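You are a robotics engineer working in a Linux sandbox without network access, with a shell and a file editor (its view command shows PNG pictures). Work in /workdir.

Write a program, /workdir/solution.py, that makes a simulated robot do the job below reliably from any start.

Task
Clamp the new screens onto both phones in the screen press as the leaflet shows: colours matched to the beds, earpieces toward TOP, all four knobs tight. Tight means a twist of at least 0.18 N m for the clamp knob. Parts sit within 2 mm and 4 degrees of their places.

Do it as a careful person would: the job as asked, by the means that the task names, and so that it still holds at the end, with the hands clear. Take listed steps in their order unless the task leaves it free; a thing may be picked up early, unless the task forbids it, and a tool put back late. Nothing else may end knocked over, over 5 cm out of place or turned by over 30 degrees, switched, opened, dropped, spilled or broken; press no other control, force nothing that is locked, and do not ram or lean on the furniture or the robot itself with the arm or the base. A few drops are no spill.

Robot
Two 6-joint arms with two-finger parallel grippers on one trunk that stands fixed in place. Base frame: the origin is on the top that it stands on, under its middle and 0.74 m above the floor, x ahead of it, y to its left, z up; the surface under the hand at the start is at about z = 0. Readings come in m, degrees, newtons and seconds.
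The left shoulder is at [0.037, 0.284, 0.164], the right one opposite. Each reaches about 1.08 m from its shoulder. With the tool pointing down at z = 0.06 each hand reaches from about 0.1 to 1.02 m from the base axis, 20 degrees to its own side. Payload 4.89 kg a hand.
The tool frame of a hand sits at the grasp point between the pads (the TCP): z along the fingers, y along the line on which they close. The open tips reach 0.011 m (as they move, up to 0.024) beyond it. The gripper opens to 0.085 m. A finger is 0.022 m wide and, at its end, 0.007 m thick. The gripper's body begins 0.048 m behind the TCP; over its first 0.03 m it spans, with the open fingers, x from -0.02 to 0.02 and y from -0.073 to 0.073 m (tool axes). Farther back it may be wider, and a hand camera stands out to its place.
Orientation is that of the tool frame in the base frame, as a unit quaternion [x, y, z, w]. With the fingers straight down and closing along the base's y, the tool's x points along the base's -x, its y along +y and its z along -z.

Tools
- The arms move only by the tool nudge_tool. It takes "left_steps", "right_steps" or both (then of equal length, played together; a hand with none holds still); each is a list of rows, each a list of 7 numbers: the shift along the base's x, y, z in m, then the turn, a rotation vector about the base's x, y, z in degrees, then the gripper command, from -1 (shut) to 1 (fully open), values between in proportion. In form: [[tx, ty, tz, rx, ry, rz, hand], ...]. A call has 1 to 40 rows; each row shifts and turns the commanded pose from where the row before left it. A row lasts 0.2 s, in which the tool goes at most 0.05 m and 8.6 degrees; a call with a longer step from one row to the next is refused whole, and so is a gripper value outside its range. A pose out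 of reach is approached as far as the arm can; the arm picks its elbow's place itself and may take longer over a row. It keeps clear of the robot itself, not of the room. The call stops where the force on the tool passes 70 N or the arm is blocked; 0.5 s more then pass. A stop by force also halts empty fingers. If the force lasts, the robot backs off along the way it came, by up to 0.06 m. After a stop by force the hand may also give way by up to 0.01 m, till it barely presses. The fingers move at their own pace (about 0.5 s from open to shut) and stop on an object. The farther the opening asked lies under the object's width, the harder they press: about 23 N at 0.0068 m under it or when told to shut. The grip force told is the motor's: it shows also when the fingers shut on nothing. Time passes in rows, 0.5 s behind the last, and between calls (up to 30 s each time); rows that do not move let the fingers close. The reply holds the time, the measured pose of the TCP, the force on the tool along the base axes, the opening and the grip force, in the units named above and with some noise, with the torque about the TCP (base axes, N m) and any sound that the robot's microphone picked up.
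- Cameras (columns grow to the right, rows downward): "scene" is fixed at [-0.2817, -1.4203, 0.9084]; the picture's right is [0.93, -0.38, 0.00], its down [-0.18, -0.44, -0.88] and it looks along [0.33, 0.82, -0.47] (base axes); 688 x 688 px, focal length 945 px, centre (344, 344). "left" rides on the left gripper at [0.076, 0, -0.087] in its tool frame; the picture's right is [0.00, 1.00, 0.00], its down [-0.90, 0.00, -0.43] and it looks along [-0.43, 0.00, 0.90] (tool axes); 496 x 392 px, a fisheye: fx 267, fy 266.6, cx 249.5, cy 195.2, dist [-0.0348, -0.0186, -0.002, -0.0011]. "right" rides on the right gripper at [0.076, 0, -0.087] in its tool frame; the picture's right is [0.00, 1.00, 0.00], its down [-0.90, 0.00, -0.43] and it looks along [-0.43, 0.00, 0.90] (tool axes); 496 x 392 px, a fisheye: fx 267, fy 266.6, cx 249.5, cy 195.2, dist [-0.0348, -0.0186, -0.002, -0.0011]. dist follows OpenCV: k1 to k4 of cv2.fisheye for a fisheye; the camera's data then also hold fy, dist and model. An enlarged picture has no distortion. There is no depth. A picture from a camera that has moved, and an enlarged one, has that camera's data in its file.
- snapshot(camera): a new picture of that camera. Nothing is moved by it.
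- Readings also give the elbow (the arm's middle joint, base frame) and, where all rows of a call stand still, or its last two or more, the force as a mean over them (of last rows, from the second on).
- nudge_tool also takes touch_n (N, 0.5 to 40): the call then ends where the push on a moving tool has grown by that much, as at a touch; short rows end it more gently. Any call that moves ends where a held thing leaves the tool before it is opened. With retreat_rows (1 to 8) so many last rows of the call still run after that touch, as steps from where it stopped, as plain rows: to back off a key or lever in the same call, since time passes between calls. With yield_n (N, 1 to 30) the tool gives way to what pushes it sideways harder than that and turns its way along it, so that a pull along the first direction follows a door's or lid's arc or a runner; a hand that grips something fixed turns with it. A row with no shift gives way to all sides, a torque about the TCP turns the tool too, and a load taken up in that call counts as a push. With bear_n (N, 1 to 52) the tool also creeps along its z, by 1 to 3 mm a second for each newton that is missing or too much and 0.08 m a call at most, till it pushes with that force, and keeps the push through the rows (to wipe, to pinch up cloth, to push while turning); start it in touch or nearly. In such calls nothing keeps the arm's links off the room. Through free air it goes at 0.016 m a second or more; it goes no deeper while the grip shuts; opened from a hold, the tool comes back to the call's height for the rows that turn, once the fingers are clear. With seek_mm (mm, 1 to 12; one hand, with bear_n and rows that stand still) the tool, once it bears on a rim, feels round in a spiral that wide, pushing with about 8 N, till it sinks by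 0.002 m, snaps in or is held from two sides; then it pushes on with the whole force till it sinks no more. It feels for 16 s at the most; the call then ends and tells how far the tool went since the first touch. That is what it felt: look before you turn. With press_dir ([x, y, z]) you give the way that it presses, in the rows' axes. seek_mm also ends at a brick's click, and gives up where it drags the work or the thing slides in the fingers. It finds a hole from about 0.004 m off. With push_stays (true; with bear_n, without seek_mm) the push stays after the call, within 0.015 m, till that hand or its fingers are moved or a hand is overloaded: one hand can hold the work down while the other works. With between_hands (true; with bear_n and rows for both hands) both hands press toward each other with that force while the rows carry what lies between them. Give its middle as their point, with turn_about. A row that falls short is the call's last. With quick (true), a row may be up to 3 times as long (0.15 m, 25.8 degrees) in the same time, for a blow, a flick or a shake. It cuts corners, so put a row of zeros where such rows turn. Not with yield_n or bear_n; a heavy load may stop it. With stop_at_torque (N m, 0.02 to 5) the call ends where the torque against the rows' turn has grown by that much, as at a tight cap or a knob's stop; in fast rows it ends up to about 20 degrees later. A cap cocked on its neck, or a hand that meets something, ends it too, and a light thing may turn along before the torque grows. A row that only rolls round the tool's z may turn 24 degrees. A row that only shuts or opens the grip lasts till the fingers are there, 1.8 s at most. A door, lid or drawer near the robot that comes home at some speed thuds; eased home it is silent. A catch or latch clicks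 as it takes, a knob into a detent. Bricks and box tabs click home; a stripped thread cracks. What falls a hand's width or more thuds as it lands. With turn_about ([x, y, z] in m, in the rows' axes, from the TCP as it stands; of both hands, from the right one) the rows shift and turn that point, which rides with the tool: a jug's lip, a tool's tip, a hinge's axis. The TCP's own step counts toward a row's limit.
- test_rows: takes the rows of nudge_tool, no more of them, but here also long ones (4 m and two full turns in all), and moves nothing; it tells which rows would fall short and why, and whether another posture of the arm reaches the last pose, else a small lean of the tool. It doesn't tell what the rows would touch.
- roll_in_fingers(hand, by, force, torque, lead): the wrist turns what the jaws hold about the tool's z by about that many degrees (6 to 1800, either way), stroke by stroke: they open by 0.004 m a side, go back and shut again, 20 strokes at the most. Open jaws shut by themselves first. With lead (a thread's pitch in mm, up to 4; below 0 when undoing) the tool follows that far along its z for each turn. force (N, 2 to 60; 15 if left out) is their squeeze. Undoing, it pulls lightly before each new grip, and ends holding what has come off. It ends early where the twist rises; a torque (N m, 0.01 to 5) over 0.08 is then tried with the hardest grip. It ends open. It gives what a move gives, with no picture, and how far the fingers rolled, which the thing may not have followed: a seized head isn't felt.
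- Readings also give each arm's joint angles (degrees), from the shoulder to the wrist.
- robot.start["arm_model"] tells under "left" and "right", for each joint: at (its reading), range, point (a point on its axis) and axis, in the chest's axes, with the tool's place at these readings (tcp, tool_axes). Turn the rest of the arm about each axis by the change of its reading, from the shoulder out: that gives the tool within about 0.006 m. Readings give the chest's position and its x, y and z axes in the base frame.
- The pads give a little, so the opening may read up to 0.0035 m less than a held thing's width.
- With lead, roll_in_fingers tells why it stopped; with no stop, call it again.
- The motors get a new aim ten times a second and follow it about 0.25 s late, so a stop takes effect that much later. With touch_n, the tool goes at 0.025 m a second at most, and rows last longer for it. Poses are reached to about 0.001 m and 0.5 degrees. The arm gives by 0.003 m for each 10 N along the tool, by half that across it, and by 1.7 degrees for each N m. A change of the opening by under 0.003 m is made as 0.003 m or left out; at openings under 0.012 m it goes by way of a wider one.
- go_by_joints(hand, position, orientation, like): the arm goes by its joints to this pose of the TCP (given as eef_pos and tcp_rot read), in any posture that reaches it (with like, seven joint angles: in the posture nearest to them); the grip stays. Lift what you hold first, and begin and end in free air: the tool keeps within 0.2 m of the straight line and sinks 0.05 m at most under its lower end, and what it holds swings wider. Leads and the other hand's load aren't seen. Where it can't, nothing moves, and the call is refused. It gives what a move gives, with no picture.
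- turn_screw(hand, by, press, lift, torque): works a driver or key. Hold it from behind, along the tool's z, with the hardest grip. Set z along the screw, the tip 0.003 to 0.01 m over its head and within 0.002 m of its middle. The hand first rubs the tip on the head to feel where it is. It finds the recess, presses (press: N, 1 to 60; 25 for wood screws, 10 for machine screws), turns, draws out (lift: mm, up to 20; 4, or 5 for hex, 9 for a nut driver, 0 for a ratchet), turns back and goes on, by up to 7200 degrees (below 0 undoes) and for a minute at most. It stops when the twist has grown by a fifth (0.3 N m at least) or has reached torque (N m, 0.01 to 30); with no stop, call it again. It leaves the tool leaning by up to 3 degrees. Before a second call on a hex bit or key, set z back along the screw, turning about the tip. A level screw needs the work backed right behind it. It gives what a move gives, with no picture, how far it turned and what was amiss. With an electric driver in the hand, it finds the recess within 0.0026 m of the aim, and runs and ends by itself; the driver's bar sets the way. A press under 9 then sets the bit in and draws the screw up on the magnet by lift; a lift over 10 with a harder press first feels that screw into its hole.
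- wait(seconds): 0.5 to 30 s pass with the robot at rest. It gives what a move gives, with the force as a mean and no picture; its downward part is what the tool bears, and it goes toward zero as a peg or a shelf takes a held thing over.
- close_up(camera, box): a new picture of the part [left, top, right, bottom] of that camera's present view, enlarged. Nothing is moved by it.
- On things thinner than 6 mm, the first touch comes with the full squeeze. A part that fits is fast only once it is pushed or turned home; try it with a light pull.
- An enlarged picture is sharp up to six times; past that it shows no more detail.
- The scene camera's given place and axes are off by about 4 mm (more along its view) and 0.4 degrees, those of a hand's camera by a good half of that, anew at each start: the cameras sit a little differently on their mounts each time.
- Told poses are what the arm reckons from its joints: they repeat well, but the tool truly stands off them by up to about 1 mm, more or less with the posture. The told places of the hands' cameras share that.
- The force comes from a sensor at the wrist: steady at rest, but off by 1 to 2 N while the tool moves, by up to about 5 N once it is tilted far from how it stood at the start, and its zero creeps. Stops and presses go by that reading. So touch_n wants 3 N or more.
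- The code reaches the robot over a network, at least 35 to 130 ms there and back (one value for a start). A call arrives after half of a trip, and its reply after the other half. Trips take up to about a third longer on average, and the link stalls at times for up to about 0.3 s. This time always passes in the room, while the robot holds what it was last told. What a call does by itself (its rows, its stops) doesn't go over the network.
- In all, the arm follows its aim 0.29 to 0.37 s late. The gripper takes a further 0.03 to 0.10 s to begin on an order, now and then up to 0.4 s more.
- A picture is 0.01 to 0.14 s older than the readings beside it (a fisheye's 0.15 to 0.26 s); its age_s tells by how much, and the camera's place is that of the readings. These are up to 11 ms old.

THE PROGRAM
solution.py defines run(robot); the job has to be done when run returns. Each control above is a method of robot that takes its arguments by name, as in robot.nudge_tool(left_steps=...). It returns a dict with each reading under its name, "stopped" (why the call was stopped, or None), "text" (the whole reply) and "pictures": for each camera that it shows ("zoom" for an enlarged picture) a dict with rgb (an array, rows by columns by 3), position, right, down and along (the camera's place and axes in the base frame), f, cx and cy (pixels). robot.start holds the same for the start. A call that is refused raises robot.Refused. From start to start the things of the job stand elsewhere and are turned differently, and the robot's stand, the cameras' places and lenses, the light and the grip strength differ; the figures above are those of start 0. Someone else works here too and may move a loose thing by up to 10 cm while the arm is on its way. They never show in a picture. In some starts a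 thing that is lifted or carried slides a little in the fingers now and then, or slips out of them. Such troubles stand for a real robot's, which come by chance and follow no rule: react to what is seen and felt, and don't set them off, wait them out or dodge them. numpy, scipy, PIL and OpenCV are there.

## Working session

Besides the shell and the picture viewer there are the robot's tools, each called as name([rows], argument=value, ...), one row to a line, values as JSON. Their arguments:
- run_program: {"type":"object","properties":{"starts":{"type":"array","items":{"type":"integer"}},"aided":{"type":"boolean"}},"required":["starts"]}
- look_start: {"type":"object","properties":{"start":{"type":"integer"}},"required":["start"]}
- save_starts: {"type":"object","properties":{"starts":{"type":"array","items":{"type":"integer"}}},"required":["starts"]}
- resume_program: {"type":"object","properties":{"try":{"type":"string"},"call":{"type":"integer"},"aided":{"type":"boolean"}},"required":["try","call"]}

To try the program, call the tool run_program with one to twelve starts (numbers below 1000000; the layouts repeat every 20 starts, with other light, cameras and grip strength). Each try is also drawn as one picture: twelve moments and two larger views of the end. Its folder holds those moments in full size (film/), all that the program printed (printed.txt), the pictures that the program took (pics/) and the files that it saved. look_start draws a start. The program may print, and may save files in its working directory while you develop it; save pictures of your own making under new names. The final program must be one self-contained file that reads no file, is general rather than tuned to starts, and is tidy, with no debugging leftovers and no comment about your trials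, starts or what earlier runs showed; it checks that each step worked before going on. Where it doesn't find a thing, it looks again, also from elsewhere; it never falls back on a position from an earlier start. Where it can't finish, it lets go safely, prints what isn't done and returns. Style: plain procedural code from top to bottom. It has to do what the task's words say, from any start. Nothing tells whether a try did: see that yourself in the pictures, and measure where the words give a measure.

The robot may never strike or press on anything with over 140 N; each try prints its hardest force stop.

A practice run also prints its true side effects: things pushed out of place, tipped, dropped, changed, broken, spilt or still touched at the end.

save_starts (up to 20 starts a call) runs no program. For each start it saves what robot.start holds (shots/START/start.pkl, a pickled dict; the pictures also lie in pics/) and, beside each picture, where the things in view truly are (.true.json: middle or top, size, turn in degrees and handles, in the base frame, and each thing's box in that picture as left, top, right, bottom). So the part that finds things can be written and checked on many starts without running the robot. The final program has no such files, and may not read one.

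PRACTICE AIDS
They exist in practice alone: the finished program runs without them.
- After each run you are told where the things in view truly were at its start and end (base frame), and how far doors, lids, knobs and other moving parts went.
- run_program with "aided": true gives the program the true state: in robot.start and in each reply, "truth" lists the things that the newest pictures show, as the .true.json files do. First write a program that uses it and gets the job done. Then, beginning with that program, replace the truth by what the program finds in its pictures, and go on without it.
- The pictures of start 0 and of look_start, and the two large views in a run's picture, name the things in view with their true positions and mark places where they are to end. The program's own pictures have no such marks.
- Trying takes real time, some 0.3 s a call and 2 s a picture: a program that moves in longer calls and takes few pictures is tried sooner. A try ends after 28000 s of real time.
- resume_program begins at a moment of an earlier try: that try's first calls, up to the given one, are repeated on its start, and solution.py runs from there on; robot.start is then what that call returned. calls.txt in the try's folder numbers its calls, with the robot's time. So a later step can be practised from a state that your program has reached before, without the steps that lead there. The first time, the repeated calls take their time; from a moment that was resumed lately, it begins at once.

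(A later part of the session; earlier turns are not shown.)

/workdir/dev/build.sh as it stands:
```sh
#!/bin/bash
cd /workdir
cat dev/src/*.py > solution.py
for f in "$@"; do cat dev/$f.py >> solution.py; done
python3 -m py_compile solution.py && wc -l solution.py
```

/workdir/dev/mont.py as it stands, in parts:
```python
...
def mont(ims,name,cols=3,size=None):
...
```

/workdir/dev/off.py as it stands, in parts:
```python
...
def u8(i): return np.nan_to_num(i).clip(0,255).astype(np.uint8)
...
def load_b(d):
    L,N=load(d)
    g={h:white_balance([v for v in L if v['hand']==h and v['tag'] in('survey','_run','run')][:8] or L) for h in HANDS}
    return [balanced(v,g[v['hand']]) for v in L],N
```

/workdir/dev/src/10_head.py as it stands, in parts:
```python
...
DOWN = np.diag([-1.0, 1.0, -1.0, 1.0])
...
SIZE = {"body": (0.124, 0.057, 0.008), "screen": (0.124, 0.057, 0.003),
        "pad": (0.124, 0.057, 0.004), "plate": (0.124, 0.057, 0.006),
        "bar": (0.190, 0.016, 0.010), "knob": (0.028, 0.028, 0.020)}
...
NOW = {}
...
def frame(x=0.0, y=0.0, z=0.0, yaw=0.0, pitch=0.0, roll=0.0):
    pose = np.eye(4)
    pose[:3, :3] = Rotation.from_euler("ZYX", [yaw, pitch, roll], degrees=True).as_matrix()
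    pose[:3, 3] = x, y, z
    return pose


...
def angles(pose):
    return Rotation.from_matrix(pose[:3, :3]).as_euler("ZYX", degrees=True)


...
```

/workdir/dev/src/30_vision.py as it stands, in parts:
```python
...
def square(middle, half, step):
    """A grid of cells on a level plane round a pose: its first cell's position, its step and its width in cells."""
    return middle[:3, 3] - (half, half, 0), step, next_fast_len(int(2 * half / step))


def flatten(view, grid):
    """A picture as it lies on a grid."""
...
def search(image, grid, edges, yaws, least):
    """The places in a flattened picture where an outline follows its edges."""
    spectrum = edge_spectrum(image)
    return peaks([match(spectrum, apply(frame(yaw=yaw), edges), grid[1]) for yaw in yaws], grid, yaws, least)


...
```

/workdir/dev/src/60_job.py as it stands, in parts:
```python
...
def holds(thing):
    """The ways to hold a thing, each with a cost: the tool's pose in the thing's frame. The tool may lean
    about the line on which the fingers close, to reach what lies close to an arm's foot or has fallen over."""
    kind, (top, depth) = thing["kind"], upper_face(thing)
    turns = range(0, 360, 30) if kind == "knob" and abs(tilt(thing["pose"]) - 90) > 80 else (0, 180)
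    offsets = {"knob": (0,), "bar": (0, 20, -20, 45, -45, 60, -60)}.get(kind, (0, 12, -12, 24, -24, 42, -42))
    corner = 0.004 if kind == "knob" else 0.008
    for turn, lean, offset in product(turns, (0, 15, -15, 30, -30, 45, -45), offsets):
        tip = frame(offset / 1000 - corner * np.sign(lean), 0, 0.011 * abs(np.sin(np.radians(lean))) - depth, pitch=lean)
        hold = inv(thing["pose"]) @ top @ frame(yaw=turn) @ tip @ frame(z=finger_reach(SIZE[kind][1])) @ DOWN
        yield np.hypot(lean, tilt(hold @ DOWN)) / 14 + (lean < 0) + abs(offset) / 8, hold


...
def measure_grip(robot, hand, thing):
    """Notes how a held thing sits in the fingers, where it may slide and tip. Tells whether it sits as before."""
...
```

```bash
cd /workdir; for d in runs/01[5-8]_start100; do echo $d; grep -A12 "CHOOSE bar" $d/dbg.txt | grep -v "test:" | cut -c1-190 | head -36; done | head -90
```

```text
runs/015_start100
 602.8 #360 CHOOSE bar None [396.5 244.5 10.0 0.0 0.0 0.0] ('left', '[90.0 0.0 16.1 0.0 0.0 0.0]', '[367.8 181.1 47.1 0.1 0.0 0.0]') cpu 22
 608.7 #364  sight v62 bar [395.1 247.6 11.7 0.8 -0.1 0.0] rel [-1.4 3.1 1.7 0.8 -0.1 0.0] [1.0, 1.0, 1.0, 0.67]
 618.7 #370     nudge_tool {'touch_n': 5} [0.4844, 0.2493, 0.0275] 0.0278 [-0.3, 0.1, 0.4] 
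 622.2 #372  pick True 0.0159
 625.0 #375  grip v63 rel [-0.1 0.3 1.1 0.1 1.5 0.0] [0.98, 0.97, 0.64, 0.98]
 630.6 #377     nudge_tool {'touch_n': 4} [0.4572, 0.1814, 0.0638] 0.0159 [-0.3, 0.3, 0.4] stopped in row 15 (left hand): touch
 630.6 #377  lower True [ 0.3  0.1 -0.2] 0.4
 636.1 #382  sight v64 bar [367.1 181.0 49.4 0.0 -0.3 0.1] rel [-0.7 -0.0 2.3 -0.0 -0.3 0.1] [0.6, 0.94, 0.94, 0.43]
 636.1 #382 DONE
 648.9 #387 CHOOSE bar None [385.5 -392.5 10.0 174.0 0.0 0.0] ('right', '[0.0 0.0 16.1 180.0 0.0 0.0]', '[367.9 89.0 46.9 179.9 0.0 0.0]') cpu 24
 658.0 #391  sight v65 bar [385.7 -394.7 10.4 174.9 -0.7 -0.2] rel [-0.4 2.2 0.4 0.9 -0.7 -0.2] [0.94, 0.94, 0.72, 0.58]
 664.2 #394     nudge_tool {'touch_n': 5} [0.386, -0.3953, 0.0269] 0.0285 [0.3, 0.4, -0.4] 
 667.8 #396  pick True 0.0159
 676.6 #399  grip v66 rel [0.0 0.3 -0.1 -0.2 0.3 -0.3] [0.88, 0.88, 0.88, 0.47]
 687.4 #405     nudge_tool {'touch_n': 4} [0.3684, 0.0891, 0.0636] 0.0159 [-0.3, 0.0, 0.8] stopped in row 15 (right hand): touch
 687.4 #405  lower True [0.2 0.1 0.1] 0.35
 692.9 #410  sight v67 bar [368.2 89.1 48.0 179.9 -1.3 -0.4] rel [-0.2 -0.1 1.1 -0.1 -1.3 -0.4] [0.86, 0.91, 0.58, 0.43]
 692.9 #410 DONE
 705.3 #415 CHOOSE knob None [275.8 565.3 20.0 0.0 0.0 0.0] ('left', '[0.0 0.0 8.6 60.0 0.0 0.0]', '[283.8 181.0 72.6 0.1 0.0 0.0]') cpu 26
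 718.3 #420  sight v68 knob [275.5 567.0 20.1 -0.0 -0.0 0.0] rel [-0.3 1.7 0.1 -0.0 -0.0 0.0] [1.0]
 728.1 #426     nudge_tool {'touch_n': 5} [0.2754, 0.5671, 0.0283] 0.04 [0.0, 0.3, 0.7] 
 731.8 #428  pick True 0.0278
runs/016_start100
runs/017_start100
runs/018_start100
```

```bash
cd /workdir; cat > dev/t12.py <<'E'
from off import *
L,N=load_b('runs/013_start20'); ims=[]
for v in L:
    im=flatten(v,square(frame(0.39,0.22,0.011),0.15,0.0006))
    if np.isfinite(im[...,0]).mean()>0.95: ims.append((norm(v['pose'][:2,3]-(0.39,0.24)),u8(im)[::-1]))
mont([i for _,i in sorted(ims,key=lambda a:a[0])[:3]],'m12',3)
E
python3 dev/t12.py
```

```text
(no output)
```

View /workdir/pics/m12.png

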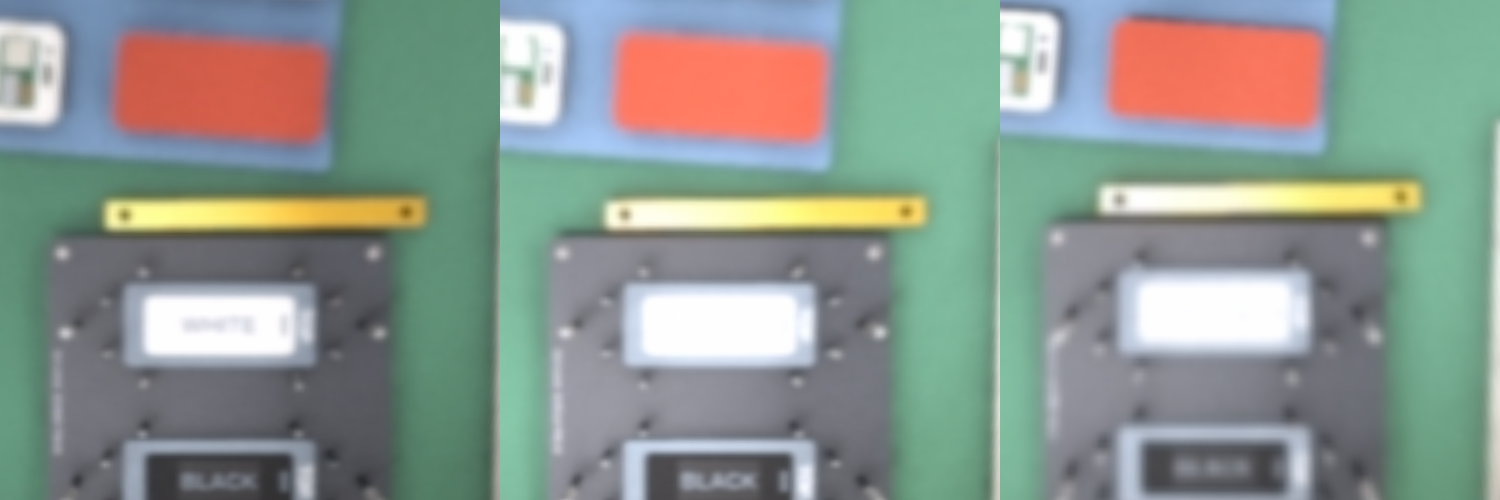

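```bash
cd /workdir; sed -i 's/"bar": (0, 20, -20, 45, -45, 60, -60)/"bar": (0, 20, -20, 45, -45, 70, -70, 90, -90)/' dev/src/60_job.py
cat > dev/t19.py <<'E'
from off import *
import off,re
from multiprocessing import Pool
_adj=adjust
def adj(*a):
    r=_adj(*a); SH.append((int(r[1]-r[2]),round(float(r[1]/(r[1]+r[2])),2))); return r
off.adjust=adj
def one(d):
    global SH
    L,N=load_b('runs/'+d); out=[]; kind,colour='knob',None; old={}
    for l in open(f'runs/{d}/dbg.txt'):
        m=re.search(r'CHOOSE (\w+) (\w+)',l)
        if m: kind,colour=m[1],(None if m[2]=='None' else m[2])
        m=re.search(r' grip v(\d+) (.*)',l)
        if m: old[int(m[1])]=(kind,colour,m[2].split(']')[0])
    for i,(kind,colour,o) in old.items():
        v=L[i]; p=v['points']; x=p[7]-p[1]; y=p[5]-p[3]; x/=norm(x); y/=norm(y)
        before=frame(*p[4]); before[:3,:3]=np.c_[x,y,np.cross(x,y)]
        off.tool=lambda h:v['tool']; off.look_at=lambda *a:v; NOW['grip']=g=inv(v['tool'])@before; NOW['span']=SIZE[kind][1]; SH=[]; t0=time.time()
        r=measure_grip(None,'left',dict(kind=kind,colour=colour))
        a=DOWN@g; b=DOWN@NOW['grip']
        out.append(f"{d[4:]} v{i} {kind:6} {'UNSEEN' if g is NOW['grip'] else ''} d{((b-a)[:3,3]*1000).round(1)} r{angles(b@inv(a)).round(1)} {SH[0]} {max(SH)} {time.time()-t0:.1f}s | {o}")
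    return '\n'.join(out)
with Pool(2) as p:
    for r in p.imap(one,sys.argv[1:]): print(r)
E
python3 dev/t19.py 019_start101 021_start106 019_start112 | cut -c1-170
```

```text
start101 v35 body    d[0.3 0.3 0.4] r[-0.  -0.1  0.7] (318, 0.95) (322, 0.96) 0.6s | True [0.3 0.3 0.4 -0.0 -0.1 0.8
start101 v36 body    d[ 0. -0.  0.] r[0.1 0.  0.1] (328, 0.97) (328, 0.97) 0.6s | True [0.0 -0.0 0.0 0.1 0.0 0.1
start101 v39 body    d[ 0.3  0.  -0.2] r[ 0.2 -0.   0.2] (332, 0.97) (332, 0.97) 0.6s | True [0.2 0.0 -0.2 0.2 -0.0 0.2
start101 v42 screen  d[-0.5 -0.1  0.1] r[-0.   8.4 -0.8] (-52, 0.39) (128, 0.78) 0.5s | False [1.7 0.7 -2.3 -1.1 -12.5 1.8
start101 v43 screen  d[1.2 0.6 2.4] r[ 0.9 -4.2  0.5] (48, 0.6) (118, 0.75) 0.6s | False [-4.9 -1.0 -7.5 0.9 4.6 -0.5
start101 v44 screen UNSEEN d[0. 0. 0.] r[0. 0. 0.] (6, 0.51) (22, 0.55) 0.5s | True [-1.3 0.0 -0.1 -0.0 -0.6 -0.2
start101 v45 screen UNSEEN d[0. 0. 0.] r[0. 0. 0.] (10, 0.52) (20, 0.54) 0.5s | True [0.2 -0.0 -0.0 0.1 -0.1 -0.1
start101 v48 screen  d[ 0.3  0.1 -0.3] r[-0.1 -0.4 -0.4] (152, 0.83) (152, 0.83) 0.5s | True [0.4 0.1 -0.4 -0.1 -0.4 -0.3
start101 v51 screen  d[0.8 0.5 0.2] r[-0.2 -0.   1.2] (124, 0.88) (126, 0.89) 0.4s | True [0.8 0.5 0.2 -0.2 -0.0 1.4
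start101 v54 pad     d[-0.   0.9  0.2] r[ 0.  -0.2  0.7] (90, 0.89) (94, 0.91) 0.5s | True [-0.0 0.8 0.2 -0.0 -0.2 1.4
start101 v57 pad     d[0.5 0.7 0.3] r[-0.  -0.   0.4] (88, 0.88) (90, 0.89) 0.4s | True [0.7 0.6 0.2 -0.0 -0.0 0.8
start101 v60 plate   d[-0.1  0.6  0.1] r[ 0.1 -0.   0.4] (116, 1.0) (116, 1.0) 0.4s | True [-0.1 0.5 0.1 0.1 -0.0 0.7
start101 v63 plate   d[-0.1  0.2  0.3] r[-0.  -0.   0.4] (116, 1.0) (116, 1.0) 0.4s | True [-0.1 0.2 0.3 -0.0 -0.0 0.6
start101 v66 bar     d[-0.5 -0.2  0.5] r[-0.1 -0.6  0. ] (60, 0.7) (60, 0.7) 0.6s | True [-0.3 -0.3 -2.7 -0.2 1.9 -0.1
start101 v69 bar     d[ 0.4  0.8 -0.5] r[-0.1 -0.2  0. ] (130, 0.93) (130, 0.93) 0.5s | True [0.5 0.9 -0.0 -0.0 0.1 0.1
start101 v72 knob    d[ 0.7 -0.2 -1. ] r[0.  0.8 0.1] (62, 0.94) (70, 0.94) 1.2s | True [0.2 -0.1 -0.5 0.0 -0.0 0.0
start101 v74 knob    d[ 0.1 -0.2 -0.6] r[-0.   0.8 -0.1] (62, 0.94) (68, 0.93) 1.4s | True [0.1 -0.2 -0.4 -0.0 -0.0 0.0
start101 v76 knob    d[ 1.6  0.2 -1.5] r[ 0.  -0.3  0.2] (56, 0.9) (60, 0.93) 1.3s | True [0.6 -0.3 -0.3 0.0 -0.0 -0.0
start101 v78 knob    d[0.5 0.5 0.4] r[ 0.  -0.1  0.1] (54, 0.89) (56, 0.85) 1.4s | True [-0.0 0.5 0.9 0.0 -0.0 0.0
start106 v0 knob    d[ 1.1  0.1 -0.3] r[0.  0.2 0.1] (68, 0.99) (69, 0.93) 1.5s | True [0.6 0.1 0.1 0.0 -0.0 0.0
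start106 v1 knob    d[ 2.   0.6 -0.4] r[ 0.   0.2 -0.1] (69, 1.0) (70, 0.99) 1.3s | True [1.3 0.6 0.2 0.0 -0.0 0.0
start106 v2 knob    d[ 1.7  0.1 -0.2] r[0.  0.2 0.3] (70, 1.0) (70, 1.0) 1.2s | True [1.0 0.2 0.3 -0.0 -0.0 0.0
start106 v3 knob    d[ 2.2  0.5 -0.1] r[-0.   0.1 -0.3] (65, 0.97) (65, 0.97) 1.2s | True [1.4 0.4 0.5 0.0 -0.0 0.0
start106 v4 knob    d[ 1.   0.2 -0.2] r[ 0.   1.  -0.3] (67, 1.0) (70, 1.0) 1.3s | True [0.5 0.1 0.1 0.0 -0.0 0.0
start106 v5 knob    d[ 2.1  0.6 -0.5] r[0.  0.8 0.3] (61, 0.96) (64, 0.96) 1.3s | True [1.0 0.6 0.6 0.0 -0.0 0.0
start106 v6 knob    d[0.1 0.4 0.3] r[-0.1  2.  -0.4] (67, 1.0) (70, 0.94) 1.5s | True [-0.1 0.3 0.2 0.0 -0.0 0.0
start106 v7 knob    d[ 0.   0.8 -0. ] r[0.  1.1 0.4] (61, 0.96) (64, 0.96) 1.3s | True [-0.3 0.9 0.2 0.0 -0.0 0.0
start106 v8 knob    d[-0.8  0.4 -0.6] r[-0.   0.3 -0.1] (63, 0.97) (65, 0.99) 1.3s | True [-1.0 0.3 -0.4 0.0 -0.0 0.0
start106 v9 knob    d[-0.7  0.2 -0.5] r[-0.  -0.2  0.1] (65, 0.99) (65, 0.99) 1.4s | True [-0.9 0.3 -0.3 0.0 -0.0 0.0
start106 v10 knob    d[-1.   0.5 -0.6] r[-0.  -0.8  0.3] (63, 0.97) (67, 1.0) 1.2s | True [-1.3 0.6 -0.2 0.0 -0.0 0.0
start106 v11 knob    d[-0.5  0.3 -0.3] r[-0.  -0.1  0.2] (63, 0.97) (63, 0.97) 1.3s | True [-0.8 0.3 -0.1 0.0 -0.0 0.0
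start106 v12 knob    d[-0.5  0.4 -0.4] r[ 0.   0.1 -0.1] (65, 0.99) (65, 0.99) 1.3s | True [-0.8 0.4 -0.1 0.0 -0.0 0.0
start106 v13 knob    d[-1.   0.6 -0.7] r[-0.   0.2  0. ] (61, 0.96) (63, 0.97) 1.5s | True [-1.1 0.5 -0.6 0.0 -0.0 0.0
start106 v14 knob    d[-1.2  0.6 -0.4] r[-0.  -0.   0.3] (61, 0.96) (61, 0.96) 1.5s | True [-1.3 0.7 -0.2 0.0 -0.0 0.0
start106 v15 knob    d[ -2.3   0.8 -11.8] r[ 0.  -2.1  0.4] (-13, 0.4) (55, 0.91) 1.3s | True UNSEEN [0.36
start106 v16 knob    d[-1.6  0.7 -0.4] r[ 0.  -0.  -0.3] (63, 0.97) (63, 0.97) 1.5s | True [-1.6 0.5 -0.3 0.0 -0.0 0.0
start106 v17 knob    d[-1.6  1.1 -0.1] r[0.  0.1 0.1] (61, 0.96) (63, 0.97) 1.4s | True [-1.7 1.0 -0.0 0.0 -0.0 0.0
start106 v18 knob    d[-2.5  0.3 -0.7] r[-0.   0.2  0.2] (59, 0.94) (61, 0.96) 1.3s | True [-2.4 0.3 -0.8 0.0 0.0 0.0
start106 v19 knob    d[-2.8  0.5 -0.6] r[ 0.   0.1 -0.1] (59, 0.94) (61, 0.96) 1.3s | True [-2.6 0.4 -0.8 0.0 -0.0 0.0
start106 v20 knob    d[-3.1  0.3 -0.4] r[ 0.   0.2 -0.2] (61, 0.96) (63, 0.97) 1.4s | True [-2.8 0.2 -0.7 0.0 0.0 0.0
start106 v21 knob    d[-3.1  0.2 -0.5] r[-0.  -0.2  0.2] (61, 0.96) (63, 0.97) 1.5s | True [-2.7 0.3 -0.8 0.0 -0.0 0.0
start112 v52 body    d[-0.4 -0.3  0.2] r[0.1 0.  0. ] (304, 0.93) (326, 0.96) 0.6s | True [-0.3 -0.3 0.2 0.1 -0.0 0.0
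start112 v55 body    d[-0.2 -0.1 -0.2] r[-0.  -0.3 -0.1] (276, 0.89) (296, 0.92) 0.6s | True [-0.3 -0.1 -0.2 -0.0 -0.1 -0.1
start112 v75 screen  d[ 0.  -0.2  0. ] r[-0.1  0.2 -0.9] (182, 0.89) (182, 0.89) 0.4s | True [0.0 -0.2 0.0 -0.1 0.1 -0.8
start112 v76 screen  d[ 0.   0.1 -0. ] r[-0.1  0.  -0.1] (182, 0.89) (182, 0.89) 0.5s | True [0.0 0.1 -0.0 -0.1 -0.1 -0.0
start112 v77 screen  d[ 0.  -0.1  0.1] r[ 0.1  0.2 -0.2] (178, 0.88) (182, 0.89) 0.5s | True [-0.0 -0.1 0.1 0.1 0.1 -0.1
start112 v78 screen  d[ 0.  -0.  -0.1] r[ 0.1 -0.  -0.1] (178, 0.88) (178, 0.88) 0.6s | True [0.0 -0.1 -0.1 0.1 -0.1 -0.0
start112 v79 screen  d[0.  0.1 0.1] r[-0.   0.1 -0. ] (180, 0.89) (182, 0.89) 0.6s | True [-0.0 0.1 0.0 -0.1 0.0 0.1
start112 v80 screen  d[ 0.1 -0.   0. ] r[ 0.1  0.1 -0.1] (180, 0.89) (182, 0.89) 0.6s | True [0.0 -0.1 0.0 0.0 0.0 -0.0
start112 v81 screen  d[0. 0. 0.] r[ 0.   0.1 -0.1] (182, 0.89) (182, 0.89) 0.5s | True [0.0 -0.0 0.0 0.0 0.0 -0.0
start112 v82 screen  d[ 0.1 -0.1 -0.1] r[ 0.1 -0.1 -0.1] (180, 0.89) (180, 0.89) 0.4s | True [0.0 -0.1 -0.1 0.1 -0.2 0.0
start112 v83 screen  d[ 0.1 -0.   0.2] r[ 0.   0.4 -0.1] (176, 0.88) (178, 0.88) 0.5s | True [0.0 -0.1 0.2 0.0 0.3 -0.0
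start112 v84 screen  d[0.1 0.1 0.5] r[ 0.   0.8 -0.1] (180, 0.89) (182, 0.89) 0.5s | True [0.0 0.0 0.5 0.0 0.7 -0.1
start112 v85 screen  d[ 0.  -0.   0.5] r[ 0.1  0.8 -0.2] (180, 0.89) (180, 0.89) 0.5s | True [0.0 -0.1 0.5 0.1 0.7 -0.1
start112 v86 screen  d[ 0.  -0.   0.1] r[ 0.   0.1 -0.1] (178, 0.88) (178, 0.88) 0.5s | True [-0.0 -0.0 0.0 0.0 0.0 -0.0
start112 v87 screen  d[0.  0.  0.3] r[ 0.   0.4 -0.1] (178, 0.88) (178, 0.88) 0.5s | True [-0.0 0.0 0.2 0.0 0.3 -0.0
start112 v88 screen  d[ 0.  -0.   0.1] r[ 0.   0.2 -0.1] (184, 0.9) (184, 0.9) 0.5s | True [-0.0 -0.0 0.1 0.0 0.1 0.0
start112 v89 screen  d[0.  0.1 0.2] r[-0.1  0.2 -0.1] (180, 0.89) (182, 0.89) 0.5s | True [0.0 0.0 0.1 -0.1 0.2 0.0
start112 v90 screen  d[ 0.1  0.  -0.1] r[ 0.  -0.1 -0.1] (180, 0.89) (180, 0.89) 0.5s | True [0.0 -0.0 -0.1 0.0 -0.2 0.0
start112 v91 screen  d[ 0. -0.  0.] r[ 0.1  0.1 -0.2] (182, 0.89) (182, 0.89) 0.6s | True [0.0 -0.1 0.0 0.0 0.0 -0.1
start112 v92 screen  d[0.  0.  0.1] r[ 0.1  0.2 -0.1] (180, 0.89) (180, 0.89) 0.5s | True [-0.0 -0.0 0.1 0.1 0.1 0.1
start112 v93 screen  d[0.  0.1 0. ] r[-0.1  0.1 -0.1] (178, 0.88) (178, 0.88) 0.5s | True [0.0 0.0 -0.0 -0.1 -0.0 -0.0
start112 v94 screen  d[ 0.  -0.1  0. ] r[ 0.1  0.1 -0.1] (182, 0.89) (182, 0.89) 0.5s | True [0.0 -0.1 0.0 0.1 0.0 -0.0
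start112 v95 screen  d[ 0.  0. -0.] r[-0.  0. -0.] (180, 0.89) (180, 0.89) 0.6s | True [0.0 0.0 -0.0 -0.0 -0.1 0.1
start112 v96 screen  d[-0. -0. -3.] r[ 0.1 -3.4  0.8] (174, 0.88) (176, 0.88) 0.6s | True [-0.0 0.0 -3.1 0.0 -3.7 1.1
start112 v97 screen  d[ 5.7  2.  -9.1] r[ -2.5 -10.4   0.5] (20, 0.54) (178, 0.88) 0.6s | True UNSEEN [0.53, 0.51, 0.54, 0.51
start112 v99 screen  d[ 0.4  0.1 -0.1] r[-0.1  0.3 -0.1] (180, 0.89) (180, 0.89) 0.6s | True [0.3 0.0 -0.1 -0.1 0.2 0.0
start112 v100 screen  d[ 0.1 -0.  -0. ] r[ 0.   0.1 -0.2] (182, 0.89) (182, 0.89) 0.5s | True [0.0 -0.1 -0.0 0.0 -0.0 -0.1
start112 v101 screen  d[ 0.  0. -0.] r[ 0.   0.1 -0.1] (178, 0.88) (180, 0.89) 0.6s | True [-0.0 0.0 -0.0 -0.0 0.0 0.0
start112 v102 screen  d[ 0. -0.  0.] r[ 0.1  0.1 -0.1] (182, 0.89) (182, 0.89) 0.6s | True [-0.0 -0.0 0.0 0.1 0.1 0.0
start112 v103 screen  d[ 0. -0. -0.] r[ 0.   0.  -0.2] (180, 0.89) (180, 0.89) 0.5s | True [-0.0 -0.0 -0.0 0.0 -0.1 -0.1
start112 v104 screen  d[0.  0.  0.1] r[ 0.   0.2 -0.1] (176, 0.88) (176, 0.88) 0.4s | True [-0.0 -0.0 0.0 0.0 0.1 0.0
start112 v105 screen  d[ 0.1  0.1 -0.1] r[-0.  -0.1 -0.1] (178, 0.88) (178, 0.88) 0.5s | True [0.0 0.0 -0.1 -0.0 -0.2 -0.0
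start112 v106 screen  d[ 0.  -0.1  0.1] r[ 0.1  0.2 -0. ] (182, 0.89) (184, 0.9) 0.5s | True [0.0 -0.1 0.0 0.1 0.1 0.1
start112 v107 screen  d[ 0.   0.  -1.3] r[ 0.1 -1.4  0.1] (182, 0.89) (182, 0.89) 0.5s | True [-0.1 -0.0 -1.3 0.1 -1.5 0.1
start112 v108 screen  d[ 0.1  0.  -0. ] r[0.  0.1 0. ] (182, 0.89) (184, 0.9) 0.4s | True [-0.0 -0.0 -0.1 -0.0 -0.1 0.1
start112 v109 screen  d[0.1 0.  0.7] r[-0.   1.  -0.2] (180, 0.89) (182, 0.89) 0.5s | True [0.1 0.0 0.7 -0.0 0.9 -0.1
start112 v110 screen  d[-0.   0.   0.4] r[-0.1  0.5 -0.1] (180, 0.89) (184, 0.9) 0.5s | True [-0.1 0.0 0.3 -0.1 0.4 -0.1
start112 v111 screen  d[ 0.  -0.   0.1] r[ 0.1  0.2 -0.1] (184, 0.9) (184, 0.9) 0.4s | True [-0.0 -0.1 0.1 0.0 0.1 -0.1
start112 v112 screen  d[ 0.  -0.   0.2] r[ 0.1  0.3 -0. ] (178, 0.88) (180, 0.89) 0.5s | True [-0.0 -0.0 0.1 0.1 0.2 0.1
start112 v113 screen  d[ 0.1  0.  -0. ] r[ 0.   0.  -0.1] (184, 0.9) (184, 0.9) 0.5s | True [0.0 -0.0 -0.1 -0.0 -0.1 0.0
start112 v114 screen  d[0. 0. 0.] r[ 0.   0.1 -0.1] (180, 0.89) (184, 0.9) 0.5s | True [0.0 0.0 0.0 -0.0 0.0 -0.0
start112 v115 screen  d[0.  0.1 0. ] r[-0.1  0.1 -0. ] (184, 0.9) (184, 0.9) 0.6s | True [0.0 0.1 0.0 -0.1 0.1 0.1
start112 v116 screen  d[ 0.1 -0.1 -0.1] r[ 0.2 -0.  -0.1] (184, 0.9) (184, 0.9) 0.5s | True [0.0 -0.1 -0.1 0.2 -0.1 -0.0
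start112 v117 screen  d[0.  0.1 0.1] r[-0.1  0.2 -0.1] (184, 0.9) (186, 0.9) 0.5s | True [-0.0 0.1 0.1 -0.1 0.1 0.0
start112 v118 screen  d[ 0.1 -0.   0. ] r[ 0.   0.1 -0.1] (184, 0.9) (184, 0.9) 0.6s | True [0.0 -0.0 -0.0 0.0 -0.0 -0.0
start112 v119 screen  d[ 0.  -0.   0.1] r[ 0.   0.2 -0.1] (184, 0.9) (184, 0.9) 0.6s | True [-0.0 -0.0 0.1 0.0 0.1 -0.0
start112 v120 screen  d[ 13.1   2.7 -10.4] r[ -3.6 -16.8   2. ] (-28, 0.44) (86, 0.69) 0.7s | True UNSEEN [0.52, 0.31, 0.49, 0.33
start112 v122 screen  d[-0.7 -0.2 -0.8] r[-0.2 -0.8 -0.4] (164, 0.85) (168, 0.86) 0.5s | True [-0.4 -0.2 0.5 0.1 -0.3 -0.9
start112 v158 screen  d[ 0.2  0.6 -0. ] r[0.1 0.  0.7] (118, 0.86) (122, 0.88) 0.4s | True [0.2 0.6 -0.1 0.1 -0.0 0.8
start112 v161 pad     d[-0.5  0.8  0.2] r[-0.  -0.3  0.4] (86, 0.87) (90, 0.89) 0.4s | True [-0.5 0.7 0.2 -0.0 -0.4 0.7
start112 v162 pad     d[-0. -0.  0.] r[0.1 0.2 0.1] (86, 0.87) (86, 0.87) 0.4s | True [-0.0 -0.0 -0.0 0.1 0.1 0.1
start112 v165 pad     d[-0.5  0.3  0.2] r[-0.  -0.1  0.7] (80, 0.84) (80, 0.84) 0.4s | True [-0.4 0.2 0.1 -0.0 -0.2 1.4
start112 v166 pad     d[-0.1 -0.   0. ] r[-0.   0.   0.1] (80, 0.84) (80, 0.84) 0.4s | True [0.1 -0.0 0.0 -0.0 0.1 0.2
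start112 v167 pad     d[-0.1 -0.   0. ] r[ 0.  -0.1 -0.1] (82, 0.85) (82, 0.85) 0.4s | True [0.0 -0.0 -0.0 0.0 -0.1 -0.1
start112 v168 pad     d[ 0.3  0.  -0.1] r[0.  0.2 0. ] (80, 0.84) (84, 0.86) 0.4s | True [-0.0 0.0 0.0 0.0 0.1 0.1
start112 v169 pad     d[-0.2  0.   0. ] r[-0.  -0.1 -0.1] (82, 0.85) (82, 0.85) 0.4s | True [0.0 0.0 0.0 -0.0 -0.1 -0.0
start112 v170 pad     d[ 0.3  0.  -0.1] r[0.  0.2 0. ] (80, 0.84) (88, 0.88) 0.5s | True [-0.0 0.0 -0.0 0.0 0.1 0.1
start112 v173 plate   d[0.  0.2 0.3] r[ 0.1 -0.1  0.2] (116, 1.0) (116, 1.0) 0.4s | True [0.1 0.1 0.3 0.1 -0.1 0.2
start112 v176 plate   d[-0.2 -0.3  0.4] r[-0.1  0.1 -0.5] (116, 1.0) (116, 1.0) 0.4s | True [-0.2 -0.2 0.4 -0.1 0.1 -1.1
start112 v179 bar     d[-0.1  0.6  1.6] r[-0.  -0.6  0. ] (71, 0.77) (75, 0.8) 0.5s | True [-0.5 -0.5 2.7 -0.1 1.7 -0.0
```

```bash
cd /workdir && dev/build.sh dbg && wc -l dev/src/*.py solution.py && cat dev/src/10_head.py dev/src/20_move.py
```

```text
1391 solution.py
   152 dev/src/10_head.py
   265 dev/src/20_move.py
   207 dev/src/30_vision.py
   194 dev/src/40_find.py
   125 dev/src/50_survey.py
   378 dev/src/60_job.py
  1391 solution.py
  2712 total
"""Clamp the new screens onto both phones in the screen press.

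The hand cameras find the press, the parts and what is in the way. The parts are then stacked in
the leaflet's order: bodies, screens, pads, plates, bars, knobs. Each is measured where it lies,
in the fingers and in its place. Last, the knobs are tightened in turn.

Poses are 4 x 4 matrices in the base frame. A thing is a dict of kind, colour and pose. Its frame
lies in the middle of its top face, with x toward the earpiece. The beds' frame has x toward TOP.
"""
from functools import lru_cache
from itertools import product

import cv2
import numpy as np
from numpy.linalg import inv, norm
from scipy.fft import fft2, ifft2, next_fast_len
from scipy.ndimage import gaussian_filter1d, maximum_filter
from scipy.optimize import least_squares
from scipy.spatial.distance import cdist
from scipy.spatial.transform import Rotation

# The robot.
HANDS = ("left", "right")
SIDE = {"left": 1, "right": -1}
OTHER = {"left": "right", "right": "left"}
SHOULDER_Z, UPPER_ARM, FOREARM = 0.164, 0.425, 0.392
WRIST_ASIDE, WRIST_OUT, WRIST_BACK = 0.134, 0.1, 0.242
FULL_OPEN = 0.085
DOWN = np.diag([-1.0, 1.0, -1.0, 1.0])

# The parts in the leaflet's order (length, width, thickness), and the press.
SIZE = {"body": (0.124, 0.057, 0.008), "screen": (0.124, 0.057, 0.003),
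        "pad": (0.124, 0.057, 0.004), "plate": (0.124, 0.057, 0.006),
        "bar": (0.190, 0.016, 0.010), "knob": (0.028, 0.028, 0.020)}
SLABS = ("body", "screen", "pad", "plate")
DRUM_RADIUS, DRUM_HEIGHT, BOSS_RADIUS = 0.0137, 0.013, 0.007
PRESS_SIZE = (0.202, 0.194, 0.012)
BED_Y, BED_Z = 0.046, 0.016
PINS, PIN_TOP = ((0.0654, 0.015), (0.044, 0.032)), 0.0355
STUD_X, STUD_TOP = 0.084, 0.062
LEAFLET_WIDTH, LEAFLET_LENGTH, LEAFLET_SLOPE = 0.42, 0.30, 62
THREAD, PITCH = 0.0055, 1.0

# The heights at which a thing may come to lie: from the mat over the rests up to the stacks.
SUPPORTS = (0, 0.005, 0.011, 0.017, 0.024, 0.03, 0.037, 0.047)

# Handling: how far below a thing's top the finger tips grip it, how much wider than it they open,
# from how far back the hand looks at it, how far the hand lifts it and how far the tool may lean.
GRIP_DEPTH = {"body": 0.0095, "screen": 0.0045, "pad": 0.0055, "plate": 0.0075, "bar": 0.008, "knob": 0.015}
PLAY, LOOK_BACK, LIFT, MOST_LEAN = 0.012, 0.07, 0.035, 51
KNOB_GRIP_Z, TORQUE = 0.056, 0.35

# The latest readings and what has been found out so far.
NOW = {}


# ---------------------------------------------------------------- geometry

def wrap(angle):
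    return (angle + 180) % 360 - 180


def frame(x=0.0, y=0.0, z=0.0, yaw=0.0, pitch=0.0, roll=0.0):
    pose = np.eye(4)
    pose[:3, :3] = Rotation.from_euler("ZYX", [yaw, pitch, roll], degrees=True).as_matrix()
    pose[:3, 3] = x, y, z
    return pose


def small(change):
    """A pose from a shift in mm and a rotation vector in degrees."""
    pose = np.eye(4)
    pose[:3, :3] = Rotation.from_rotvec(change[3:6], degrees=True).as_matrix()
    pose[:3, 3] = np.asarray(change[:3]) / 1000
    return pose


def apply(pose, points):
    return np.asarray(points) @ pose[:3, :3].T + pose[:3, 3]


def angles(pose):
    return Rotation.from_matrix(pose[:3, :3]).as_euler("ZYX", degrees=True)


def bearing(vector):
    return np.degrees(np.arctan2(vector[1], vector[0]))


def tilt(pose):
    """The angle by which a pose's z axis is off the upright."""
    return np.degrees(np.arccos(np.clip(pose[2, 2], -1, 1)))


def moved(pose, shift):
    pose = pose.copy()
    pose[:3, 3] += shift
    return pose


def raised(pose, height):
    return moved(pose, (0, 0, height))


def backed(pose, distance):
    """A tool's pose, drawn back along its fingers."""
    return moved(pose, -distance * pose[:3, 2])


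def between(start, end, share):
    change = inv(start) @ end
    turn = Rotation.from_matrix(change[:3, :3]).as_rotvec(degrees=True)
    return start @ small(share * np.r_[1000 * change[:3, 3], turn])


def apart(a, b):
    """The level distance between two poses."""
    return norm(a[:2, 3] - b[:2, 3])


def gap(a, b):
    """The distance and the angle between two poses."""
    change = inv(a) @ b
    return norm(change[:3, 3]), np.degrees(Rotation.from_matrix(change[:3, :3]).magnitude())


def close(a, b, distance, angle):
    return all(np.less(gap(a, b), (distance, angle)))


def corners(pose, length, width, depth=0.0):
    """The corners of a box under a pose."""
    return apply(pose, list(product((-length / 2, length / 2), (-width / 2, width / 2), (0, -depth))))


def bottom(kind, pose):
    """The height of a thing's lowest point."""
    points = apply(pose, edges_of(kind)[:, 0]) if kind == "knob" else corners(pose, *SIZE[kind])
    return points[:, 2].min()


def lying(kind, pose, support=0.0):
    """A thing's pose, moved up or down till the thing rests at this height."""
    return raised(pose, support - bottom(kind, pose))


def on_press(pose):
    return all(2 * np.abs((inv(NOW["press"]) @ pose)[:2, 3]) < PRESS_SIZE[:2])


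def like(thing, things):
    return [other for other in things if (other["kind"], other["colour"]) == (thing["kind"], thing["colour"])]


# ---------------------------------------------------------------- moving an arm

def note(reply):
    NOW.update({name: reading for name, reading in reply.items() if name.startswith((*HANDS, "stopped"))})
    return reply


def tool(hand):
    pose = frame(*NOW[hand + "_eef_pos"])
    pose[:3, :3] = Rotation.from_quat(NOW[hand + "_tcp_rot"]).as_matrix()
    return pose


def rows_for(hand, path):
    """One row for each pose of a path that begins at the pose last commanded."""
    poses = np.array([NOW["aim"][hand], *path])
    turns = Rotation.from_matrix(poses[1:, :3, :3] @ poses[:-1, :3, :3].transpose(0, 2, 1)).as_rotvec(degrees=True)
    command = 2 * NOW["opening"][hand] / FULL_OPEN - 1
    return np.c_[np.diff(poses[:, :3, 3], axis=0), turns, np.full(len(path), command)].tolist()


def move(robot, hand, path, **options):
    """Follows a path and comes to rest. Tells whether the tool got to its end."""
    path = [*path, path[-1], path[-1]]
    for first in range(0, len(path), 40):
        part = path[first:first + 40]
        reply = note(robot.nudge_tool(**{hand + "_steps": rows_for(hand, part)}, **options))
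        if reply["stopped"] or "bear_n" in options or not close(part[-1], tool(hand), 0.004, 3):
            NOW["aim"][hand] = tool(hand)
            return False
        NOW["aim"][hand] = part[-1]
    return True


def line(start, end, step=0.02):
    """The poses along a straight line, without its start."""
    distance, angle = gap(start, end)
    return [between(start, end, share) for share in np.linspace(0, 1, int(max(distance / step, angle / 7)) + 2)[1:]]


def slide(robot, hand, goal, step=0.02, **options):
    return move(robot, hand, line(NOW["aim"][hand], goal, step), **options)


def settle(robot, hand, goal):
    """Goes to a pose nearby and takes out what the arm lacks of it. Tells whether the tool is there."""
    arrived = slide(robot, hand, goal, 0.01)
    for _ in range(4):
        if arrived and (apart(goal, tool(hand)) > 0.0003 or gap(goal, tool(hand))[1] > 0.3):
            arrived = slide(robot, hand, NOW["aim"][hand] @ inv(tool(hand)) @ between(tool(hand), goal, 0.7))
    return arrived and close(goal, tool(hand), 0.0015, 1.5)


def set_opening(robot, hand, opening):
    if NOW["opening"][hand] != opening:
        NOW["opening"][hand] = opening
        move(robot, hand, [NOW["aim"][hand]])


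def in_reach(robot, hand, *paths):
    """Asks the robot whether the arm can follow these paths, one after the other."""
    stride = sum(map(len, paths)) // (40 - len(paths)) + 1
    rows = rows_for(hand, [pose for path in paths for pose in path[::-stride][::-1]])
    if norm(np.array(rows)[:, 3:6], axis=1).sum() > 700:
        return False
    return "every row is in reach" in robot.test_rows(**{hand + "_steps": rows})["text"]


# ---------------------------------------------------------------- the room that an arm takes

def to_polar(hand, pose):
    """A tool's pose as the arm has it: swing, the wrist's reach and height, twist, pitch and roll."""
    wrist = backed(pose, WRIST_BACK)[:3, 3]
    x, y = wrist[:2] - NOW["base"][hand]
    out = np.sqrt(max(x * x + y * y - WRIST_ASIDE ** 2, 0))
    swing = np.degrees(np.arctan2(y, x) + SIDE[hand] * np.arctan2(WRIST_ASIDE, out))
    yaw, pitch, roll = angles(pose @ DOWN)
    return np.array([swing, out, wrist[2], wrap(yaw - swing), pitch, roll])


def from_polar(hand, polar):
    swing, out, height, twist, pitch, roll = polar
    wrist = frame(*NOW["base"][hand], 0, swing) @ frame(out, -SIDE[hand] * WRIST_ASIDE, height, twist, pitch, roll)
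    return backed(wrist @ DOWN, -WRIST_BACK)


def arc(hand, start, end, step=0.02):
    """The poses along a curve round the arm's base, on which the wrist doesn't wind up."""
    first, last = to_polar(hand, start), to_polar(hand, end)
    swing, out, height, twist, pitch, roll = last - first
    length = norm([np.radians(swing) * (max(first[1], last[1]) + 0.05), out, height]) + 0.004 * np.hypot(pitch, roll)
    count = int(max(length / step, norm([swing + twist, pitch, roll]) / 7)) + 1
    return [from_polar(hand, polar) for polar in np.linspace(first, last, count + 1)[1:-1]] + [end]


def placed_spheres(pose, spheres):
    return np.c_[apply(pose, spheres[:, :3]), spheres[:, 3:]]


def arm_spheres(hand, pose):
    """Spheres (x, y, z, radius) that fill the arm from its foot on; None where its joints can't do it."""
    swing, out, height = to_polar(hand, pose)[:3]
    plane = frame(*NOW["base"][hand], SHOULDER_Z, swing)
    axes = (inv(plane) @ pose)[:3, :3]
    ahead = np.cross(axes[:, 2], (0, 1, 0))
    ahead /= norm(ahead)
    joint = np.array([out, 0, height - SHOULDER_Z]) - WRIST_OUT * ahead
    span = norm(joint)
    if not (out > 0 and 0.145 < span < UPPER_ARM + FOREARM - 0.003 and ahead @ axes[:, 0] < 0.965):
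        return None
    lift = np.arctan2(joint[2], joint[0]) + np.arccos((span ** 2 + UPPER_ARM ** 2 - FOREARM ** 2) / (2 * span * UPPER_ARM))
    elbow, aside = UPPER_ARM * np.array([np.cos(lift), 0, np.sin(lift)]), np.array([0, -SIDE[hand] * WRIST_ASIDE, 0])
    spheres = [(0, 0, -SHOULDER_Z, 0.076)] + [(0, 0, z, 0.06) for z in np.linspace(-0.12, 0, 4)]
    spheres += [(*centre, 0.055) for centre in np.linspace(aside, elbow + aside, 7)]
    spheres += [(*elbow - 0.1 * aside, 0.06), (*joint - 0.1 * aside, 0.045), (*joint + aside, 0.05)]
    spheres += [(*centre, 0.045) for centre in np.linspace(elbow, joint, 7)[1:-1]]
    return placed_spheres(plane, np.array(spheres))


def finger_reach(opening):
    """How far the finger tips stand out beyond the tool's frame."""
    return np.interp(opening, (0.016, 0.028, 0.04, 0.057, 0.066, 0.085), (0.0241, 0.0236, 0.0226, 0.0195, 0.0174, 0.011))


def hand_spheres(opening):
    """Spheres that fill the fingers, the gripper and its camera, in the tool's frame.
    The last column is the distance that the robot keeps between them and its own arms."""
    tip, y = finger_reach(opening), opening / 2
    finger = [(x, y + 0.0035, tip - back, 0.0035) for x in (-0.0075, 0, 0.0075) for back in (0.0035, 0.011, 0.019, 0.026)]
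    finger += [(0, y + 0.011, tip - 0.042, 0.014), (0, y + 0.011, -0.06, 0.02)]
    body = [(0, 0, -back, 0.04) for back in (0.095, 0.13, 0.17, 0.21, 0.255)] + [(0.076, 0, -0.1, 0.022)]
    spheres = np.vstack([finger, np.array(finger) * (1, -1, 1, 1), body])
    return np.c_[spheres, np.full(len(spheres), 0.025)]


def span(kind, grip):
    """How wide a thing is between the fingers when it has this pose in the tool's frame."""
    return SIZE[kind][2] if kind == "bar" and abs(grip[1, 2]) > 0.7 else SIZE[kind][1]


def load_spheres(kind, grip):
    """Spheres that fill the gripper and a thing that has this pose in it."""
    length, width, thickness = SIZE[kind]
    xs, ys = (np.linspace(0.005 - size / 2, size / 2 - 0.005, int(size / 0.015) + 1) for size in (length, width))
    spheres = np.array([(x, y, 0.005 - thickness, 0.006, 0) for x in xs for y in ys])
    if kind == "knob":
        spheres = np.array([(0, 0, -thickness / 2, width / 2, 0)])
    return np.vstack([hand_spheres(span(kind, grip)), placed_spheres(grip, spheres)])


def block(top, length, width, depth, rounding=0.0):
    """An obstacle: a box under a pose, grown all round by rounding."""
    return inv(top @ frame(z=-depth / 2)), np.array([length, width, depth]) / 2, rounding


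def obstacles(but=None):
    things = [thing for thing in NOW["loose"] + NOW["placed"] if thing is not but]
    return NOW["room"] + [block(thing["pose"], *SIZE[thing["kind"]]) for thing in things]


def keeps_off(spheres, blocks, margin):
    return all((norm(np.maximum(np.abs(apply(inverse, spheres[:, :3])) - half, 0), axis=1)
                > spheres[:, 3] + rounding + margin).all() for inverse, half, rounding in blocks)


def is_free(hand, path, spheres, blocks, margin):
    """Whether the arm and these spheres on its tool keep off the obstacles and the robot itself."""
    whole = []
    for pose in path:
        arm, end = arm_spheres(hand, pose), placed_spheres(pose, spheres)
        if arm is None:
            return False
        near = np.vstack([arm[:12], NOW["parked"][OTHER[hand]]])
        if (cdist(end[:, :3], near[:, :3]) < end[:, 3:].sum(1, keepdims=True) + near[:, 3]).any():
            return False
        whole += [arm[8:], end[:, :4]]
    return not whole or keeps_off(np.vstack(whole), blocks, margin)


def routes(hand, start, end, spheres, blocks):
    """The free ways from one pose to another, the low and short ones first."""
    if not is_free(hand, [end], spheres, blocks, 0):
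        return
    middle = (to_polar(hand, start) + to_polar(hand, end)) / 2
    level = max(start[2, 3], end[2, 3])
    ways = [(start, middle, end)]
    for height, (out, up) in product((0, 0.04, 0.1, 0.2), ((0, 0), (-0.08, 0), (0.08, 0), (0, 0.15), (-0.16, 0.05))):
        first, last = (raised(pose, min(level + height - pose[2, 3], 0.06 + height)) for pose in (start, end))
        middle = (to_polar(hand, first) + to_polar(hand, last)) / 2 + (0, out, up, 0, 0, 0)
        ways.append((first, middle, last))
    for first, middle, last in ways:
        via = from_polar(hand, middle)
        path = line(start, first) + arc(hand, first, via) + arc(hand, via, last) + line(last, end)
        away = [pose for pose in path if min(gap(pose, start)[0], gap(pose, end)[0]) > 0.025]
        if is_free(hand, away, spheres, blocks, 0.008):
            yield path


def travel(robot, hand, goal, spheres=None):
    """Takes the tool to a pose by a free way. Tells whether it got there."""
    spheres = hand_spheres(NOW["opening"][hand]) if spheres is None else spheres
    for path in routes(hand, NOW["aim"][hand], goal, spheres, obstacles()):
        if in_reach(robot, hand, path):
            return move(robot, hand, path)
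    return False


def stations(hand):
    """The poses from ready to parked. The upper arm stands upright in each, clear of the walls."""
    return [from_polar(hand, (swing * SIDE[hand], WRIST_OUT + FOREARM * np.sin(elbow),
                              SHOULDER_Z + UPPER_ARM + FOREARM * np.cos(elbow), 0, 0, 0))
            for swing, elbow in zip((-35, -45, -60), np.radians((90, 60, 26)))]


def pass_through(robot, hand, poses):
    path = [pose for start, end in zip([NOW["aim"][hand], *poses], poses) for pose in arc(hand, start, end, 0.04)]
    if not move(robot, hand, path):
        raise RuntimeError(f"the {hand} arm is held up")


def rise(robot, hand):
    """Takes the working arm up to its ready pose, if need be by first drawing back along the fingers."""
    for _ in range(3):
        if travel(robot, hand, stations(hand)[0]):
            return True
        slide(robot, hand, backed(NOW["aim"][hand], 0.03), touch_n=8)
    return False


def use(robot, hand):
    """Only one arm works at a time: parks the other one, high above the table, and readies this one."""
    working = NOW["working"]
    if working == hand:
        return
    if working:
        if not rise(robot, working):
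            raise RuntimeError(f"the {working} arm finds no way up")
        pass_through(robot, working, stations(working)[1:])
    NOW["working"] = hand
    pass_through(robot, hand, stations(hand)[1::-1])


# ---------------------------------------------------------------- taking pictures

def camera_pose(picture):
    pose = frame(*picture["position"])
    pose[:3, :3] = Rotation.from_matrix(np.c_[picture["right"], picture["down"], picture["along"]]).as_matrix()
    return pose


def look(robot, hand, points):
    """An enlarged picture of some points, with the pose of its camera."""
    lens, mount = NOW["lens"][hand], NOW["mount"][hand]
    pixels = project(dict(lens, pose=tool(hand) @ mount), points)
    size = np.array(lens["rgb"].shape[1::-1])
    low = np.clip(pixels.min(0) - 6, 0, size - 40)
    high = np.clip(pixels.max(0) + 6, low + 30, size)
    picture = note(robot.close_up(camera=hand, box=[int(side) for side in (*low, *high)]))["pictures"]["zoom"]
    pose = camera_pose(picture)
    pose[:3, 3] = tool(hand)[:3, 3] - pose[:3, :3] @ inv(mount)[:3, 3]
    view = dict(rgb=picture["rgb"], f=picture["f"], cx=picture["cx"], cy=picture["cy"], pose=pose @ NOW["correction"][hand])
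    return balanced(view, NOW["gains"][hand])
```

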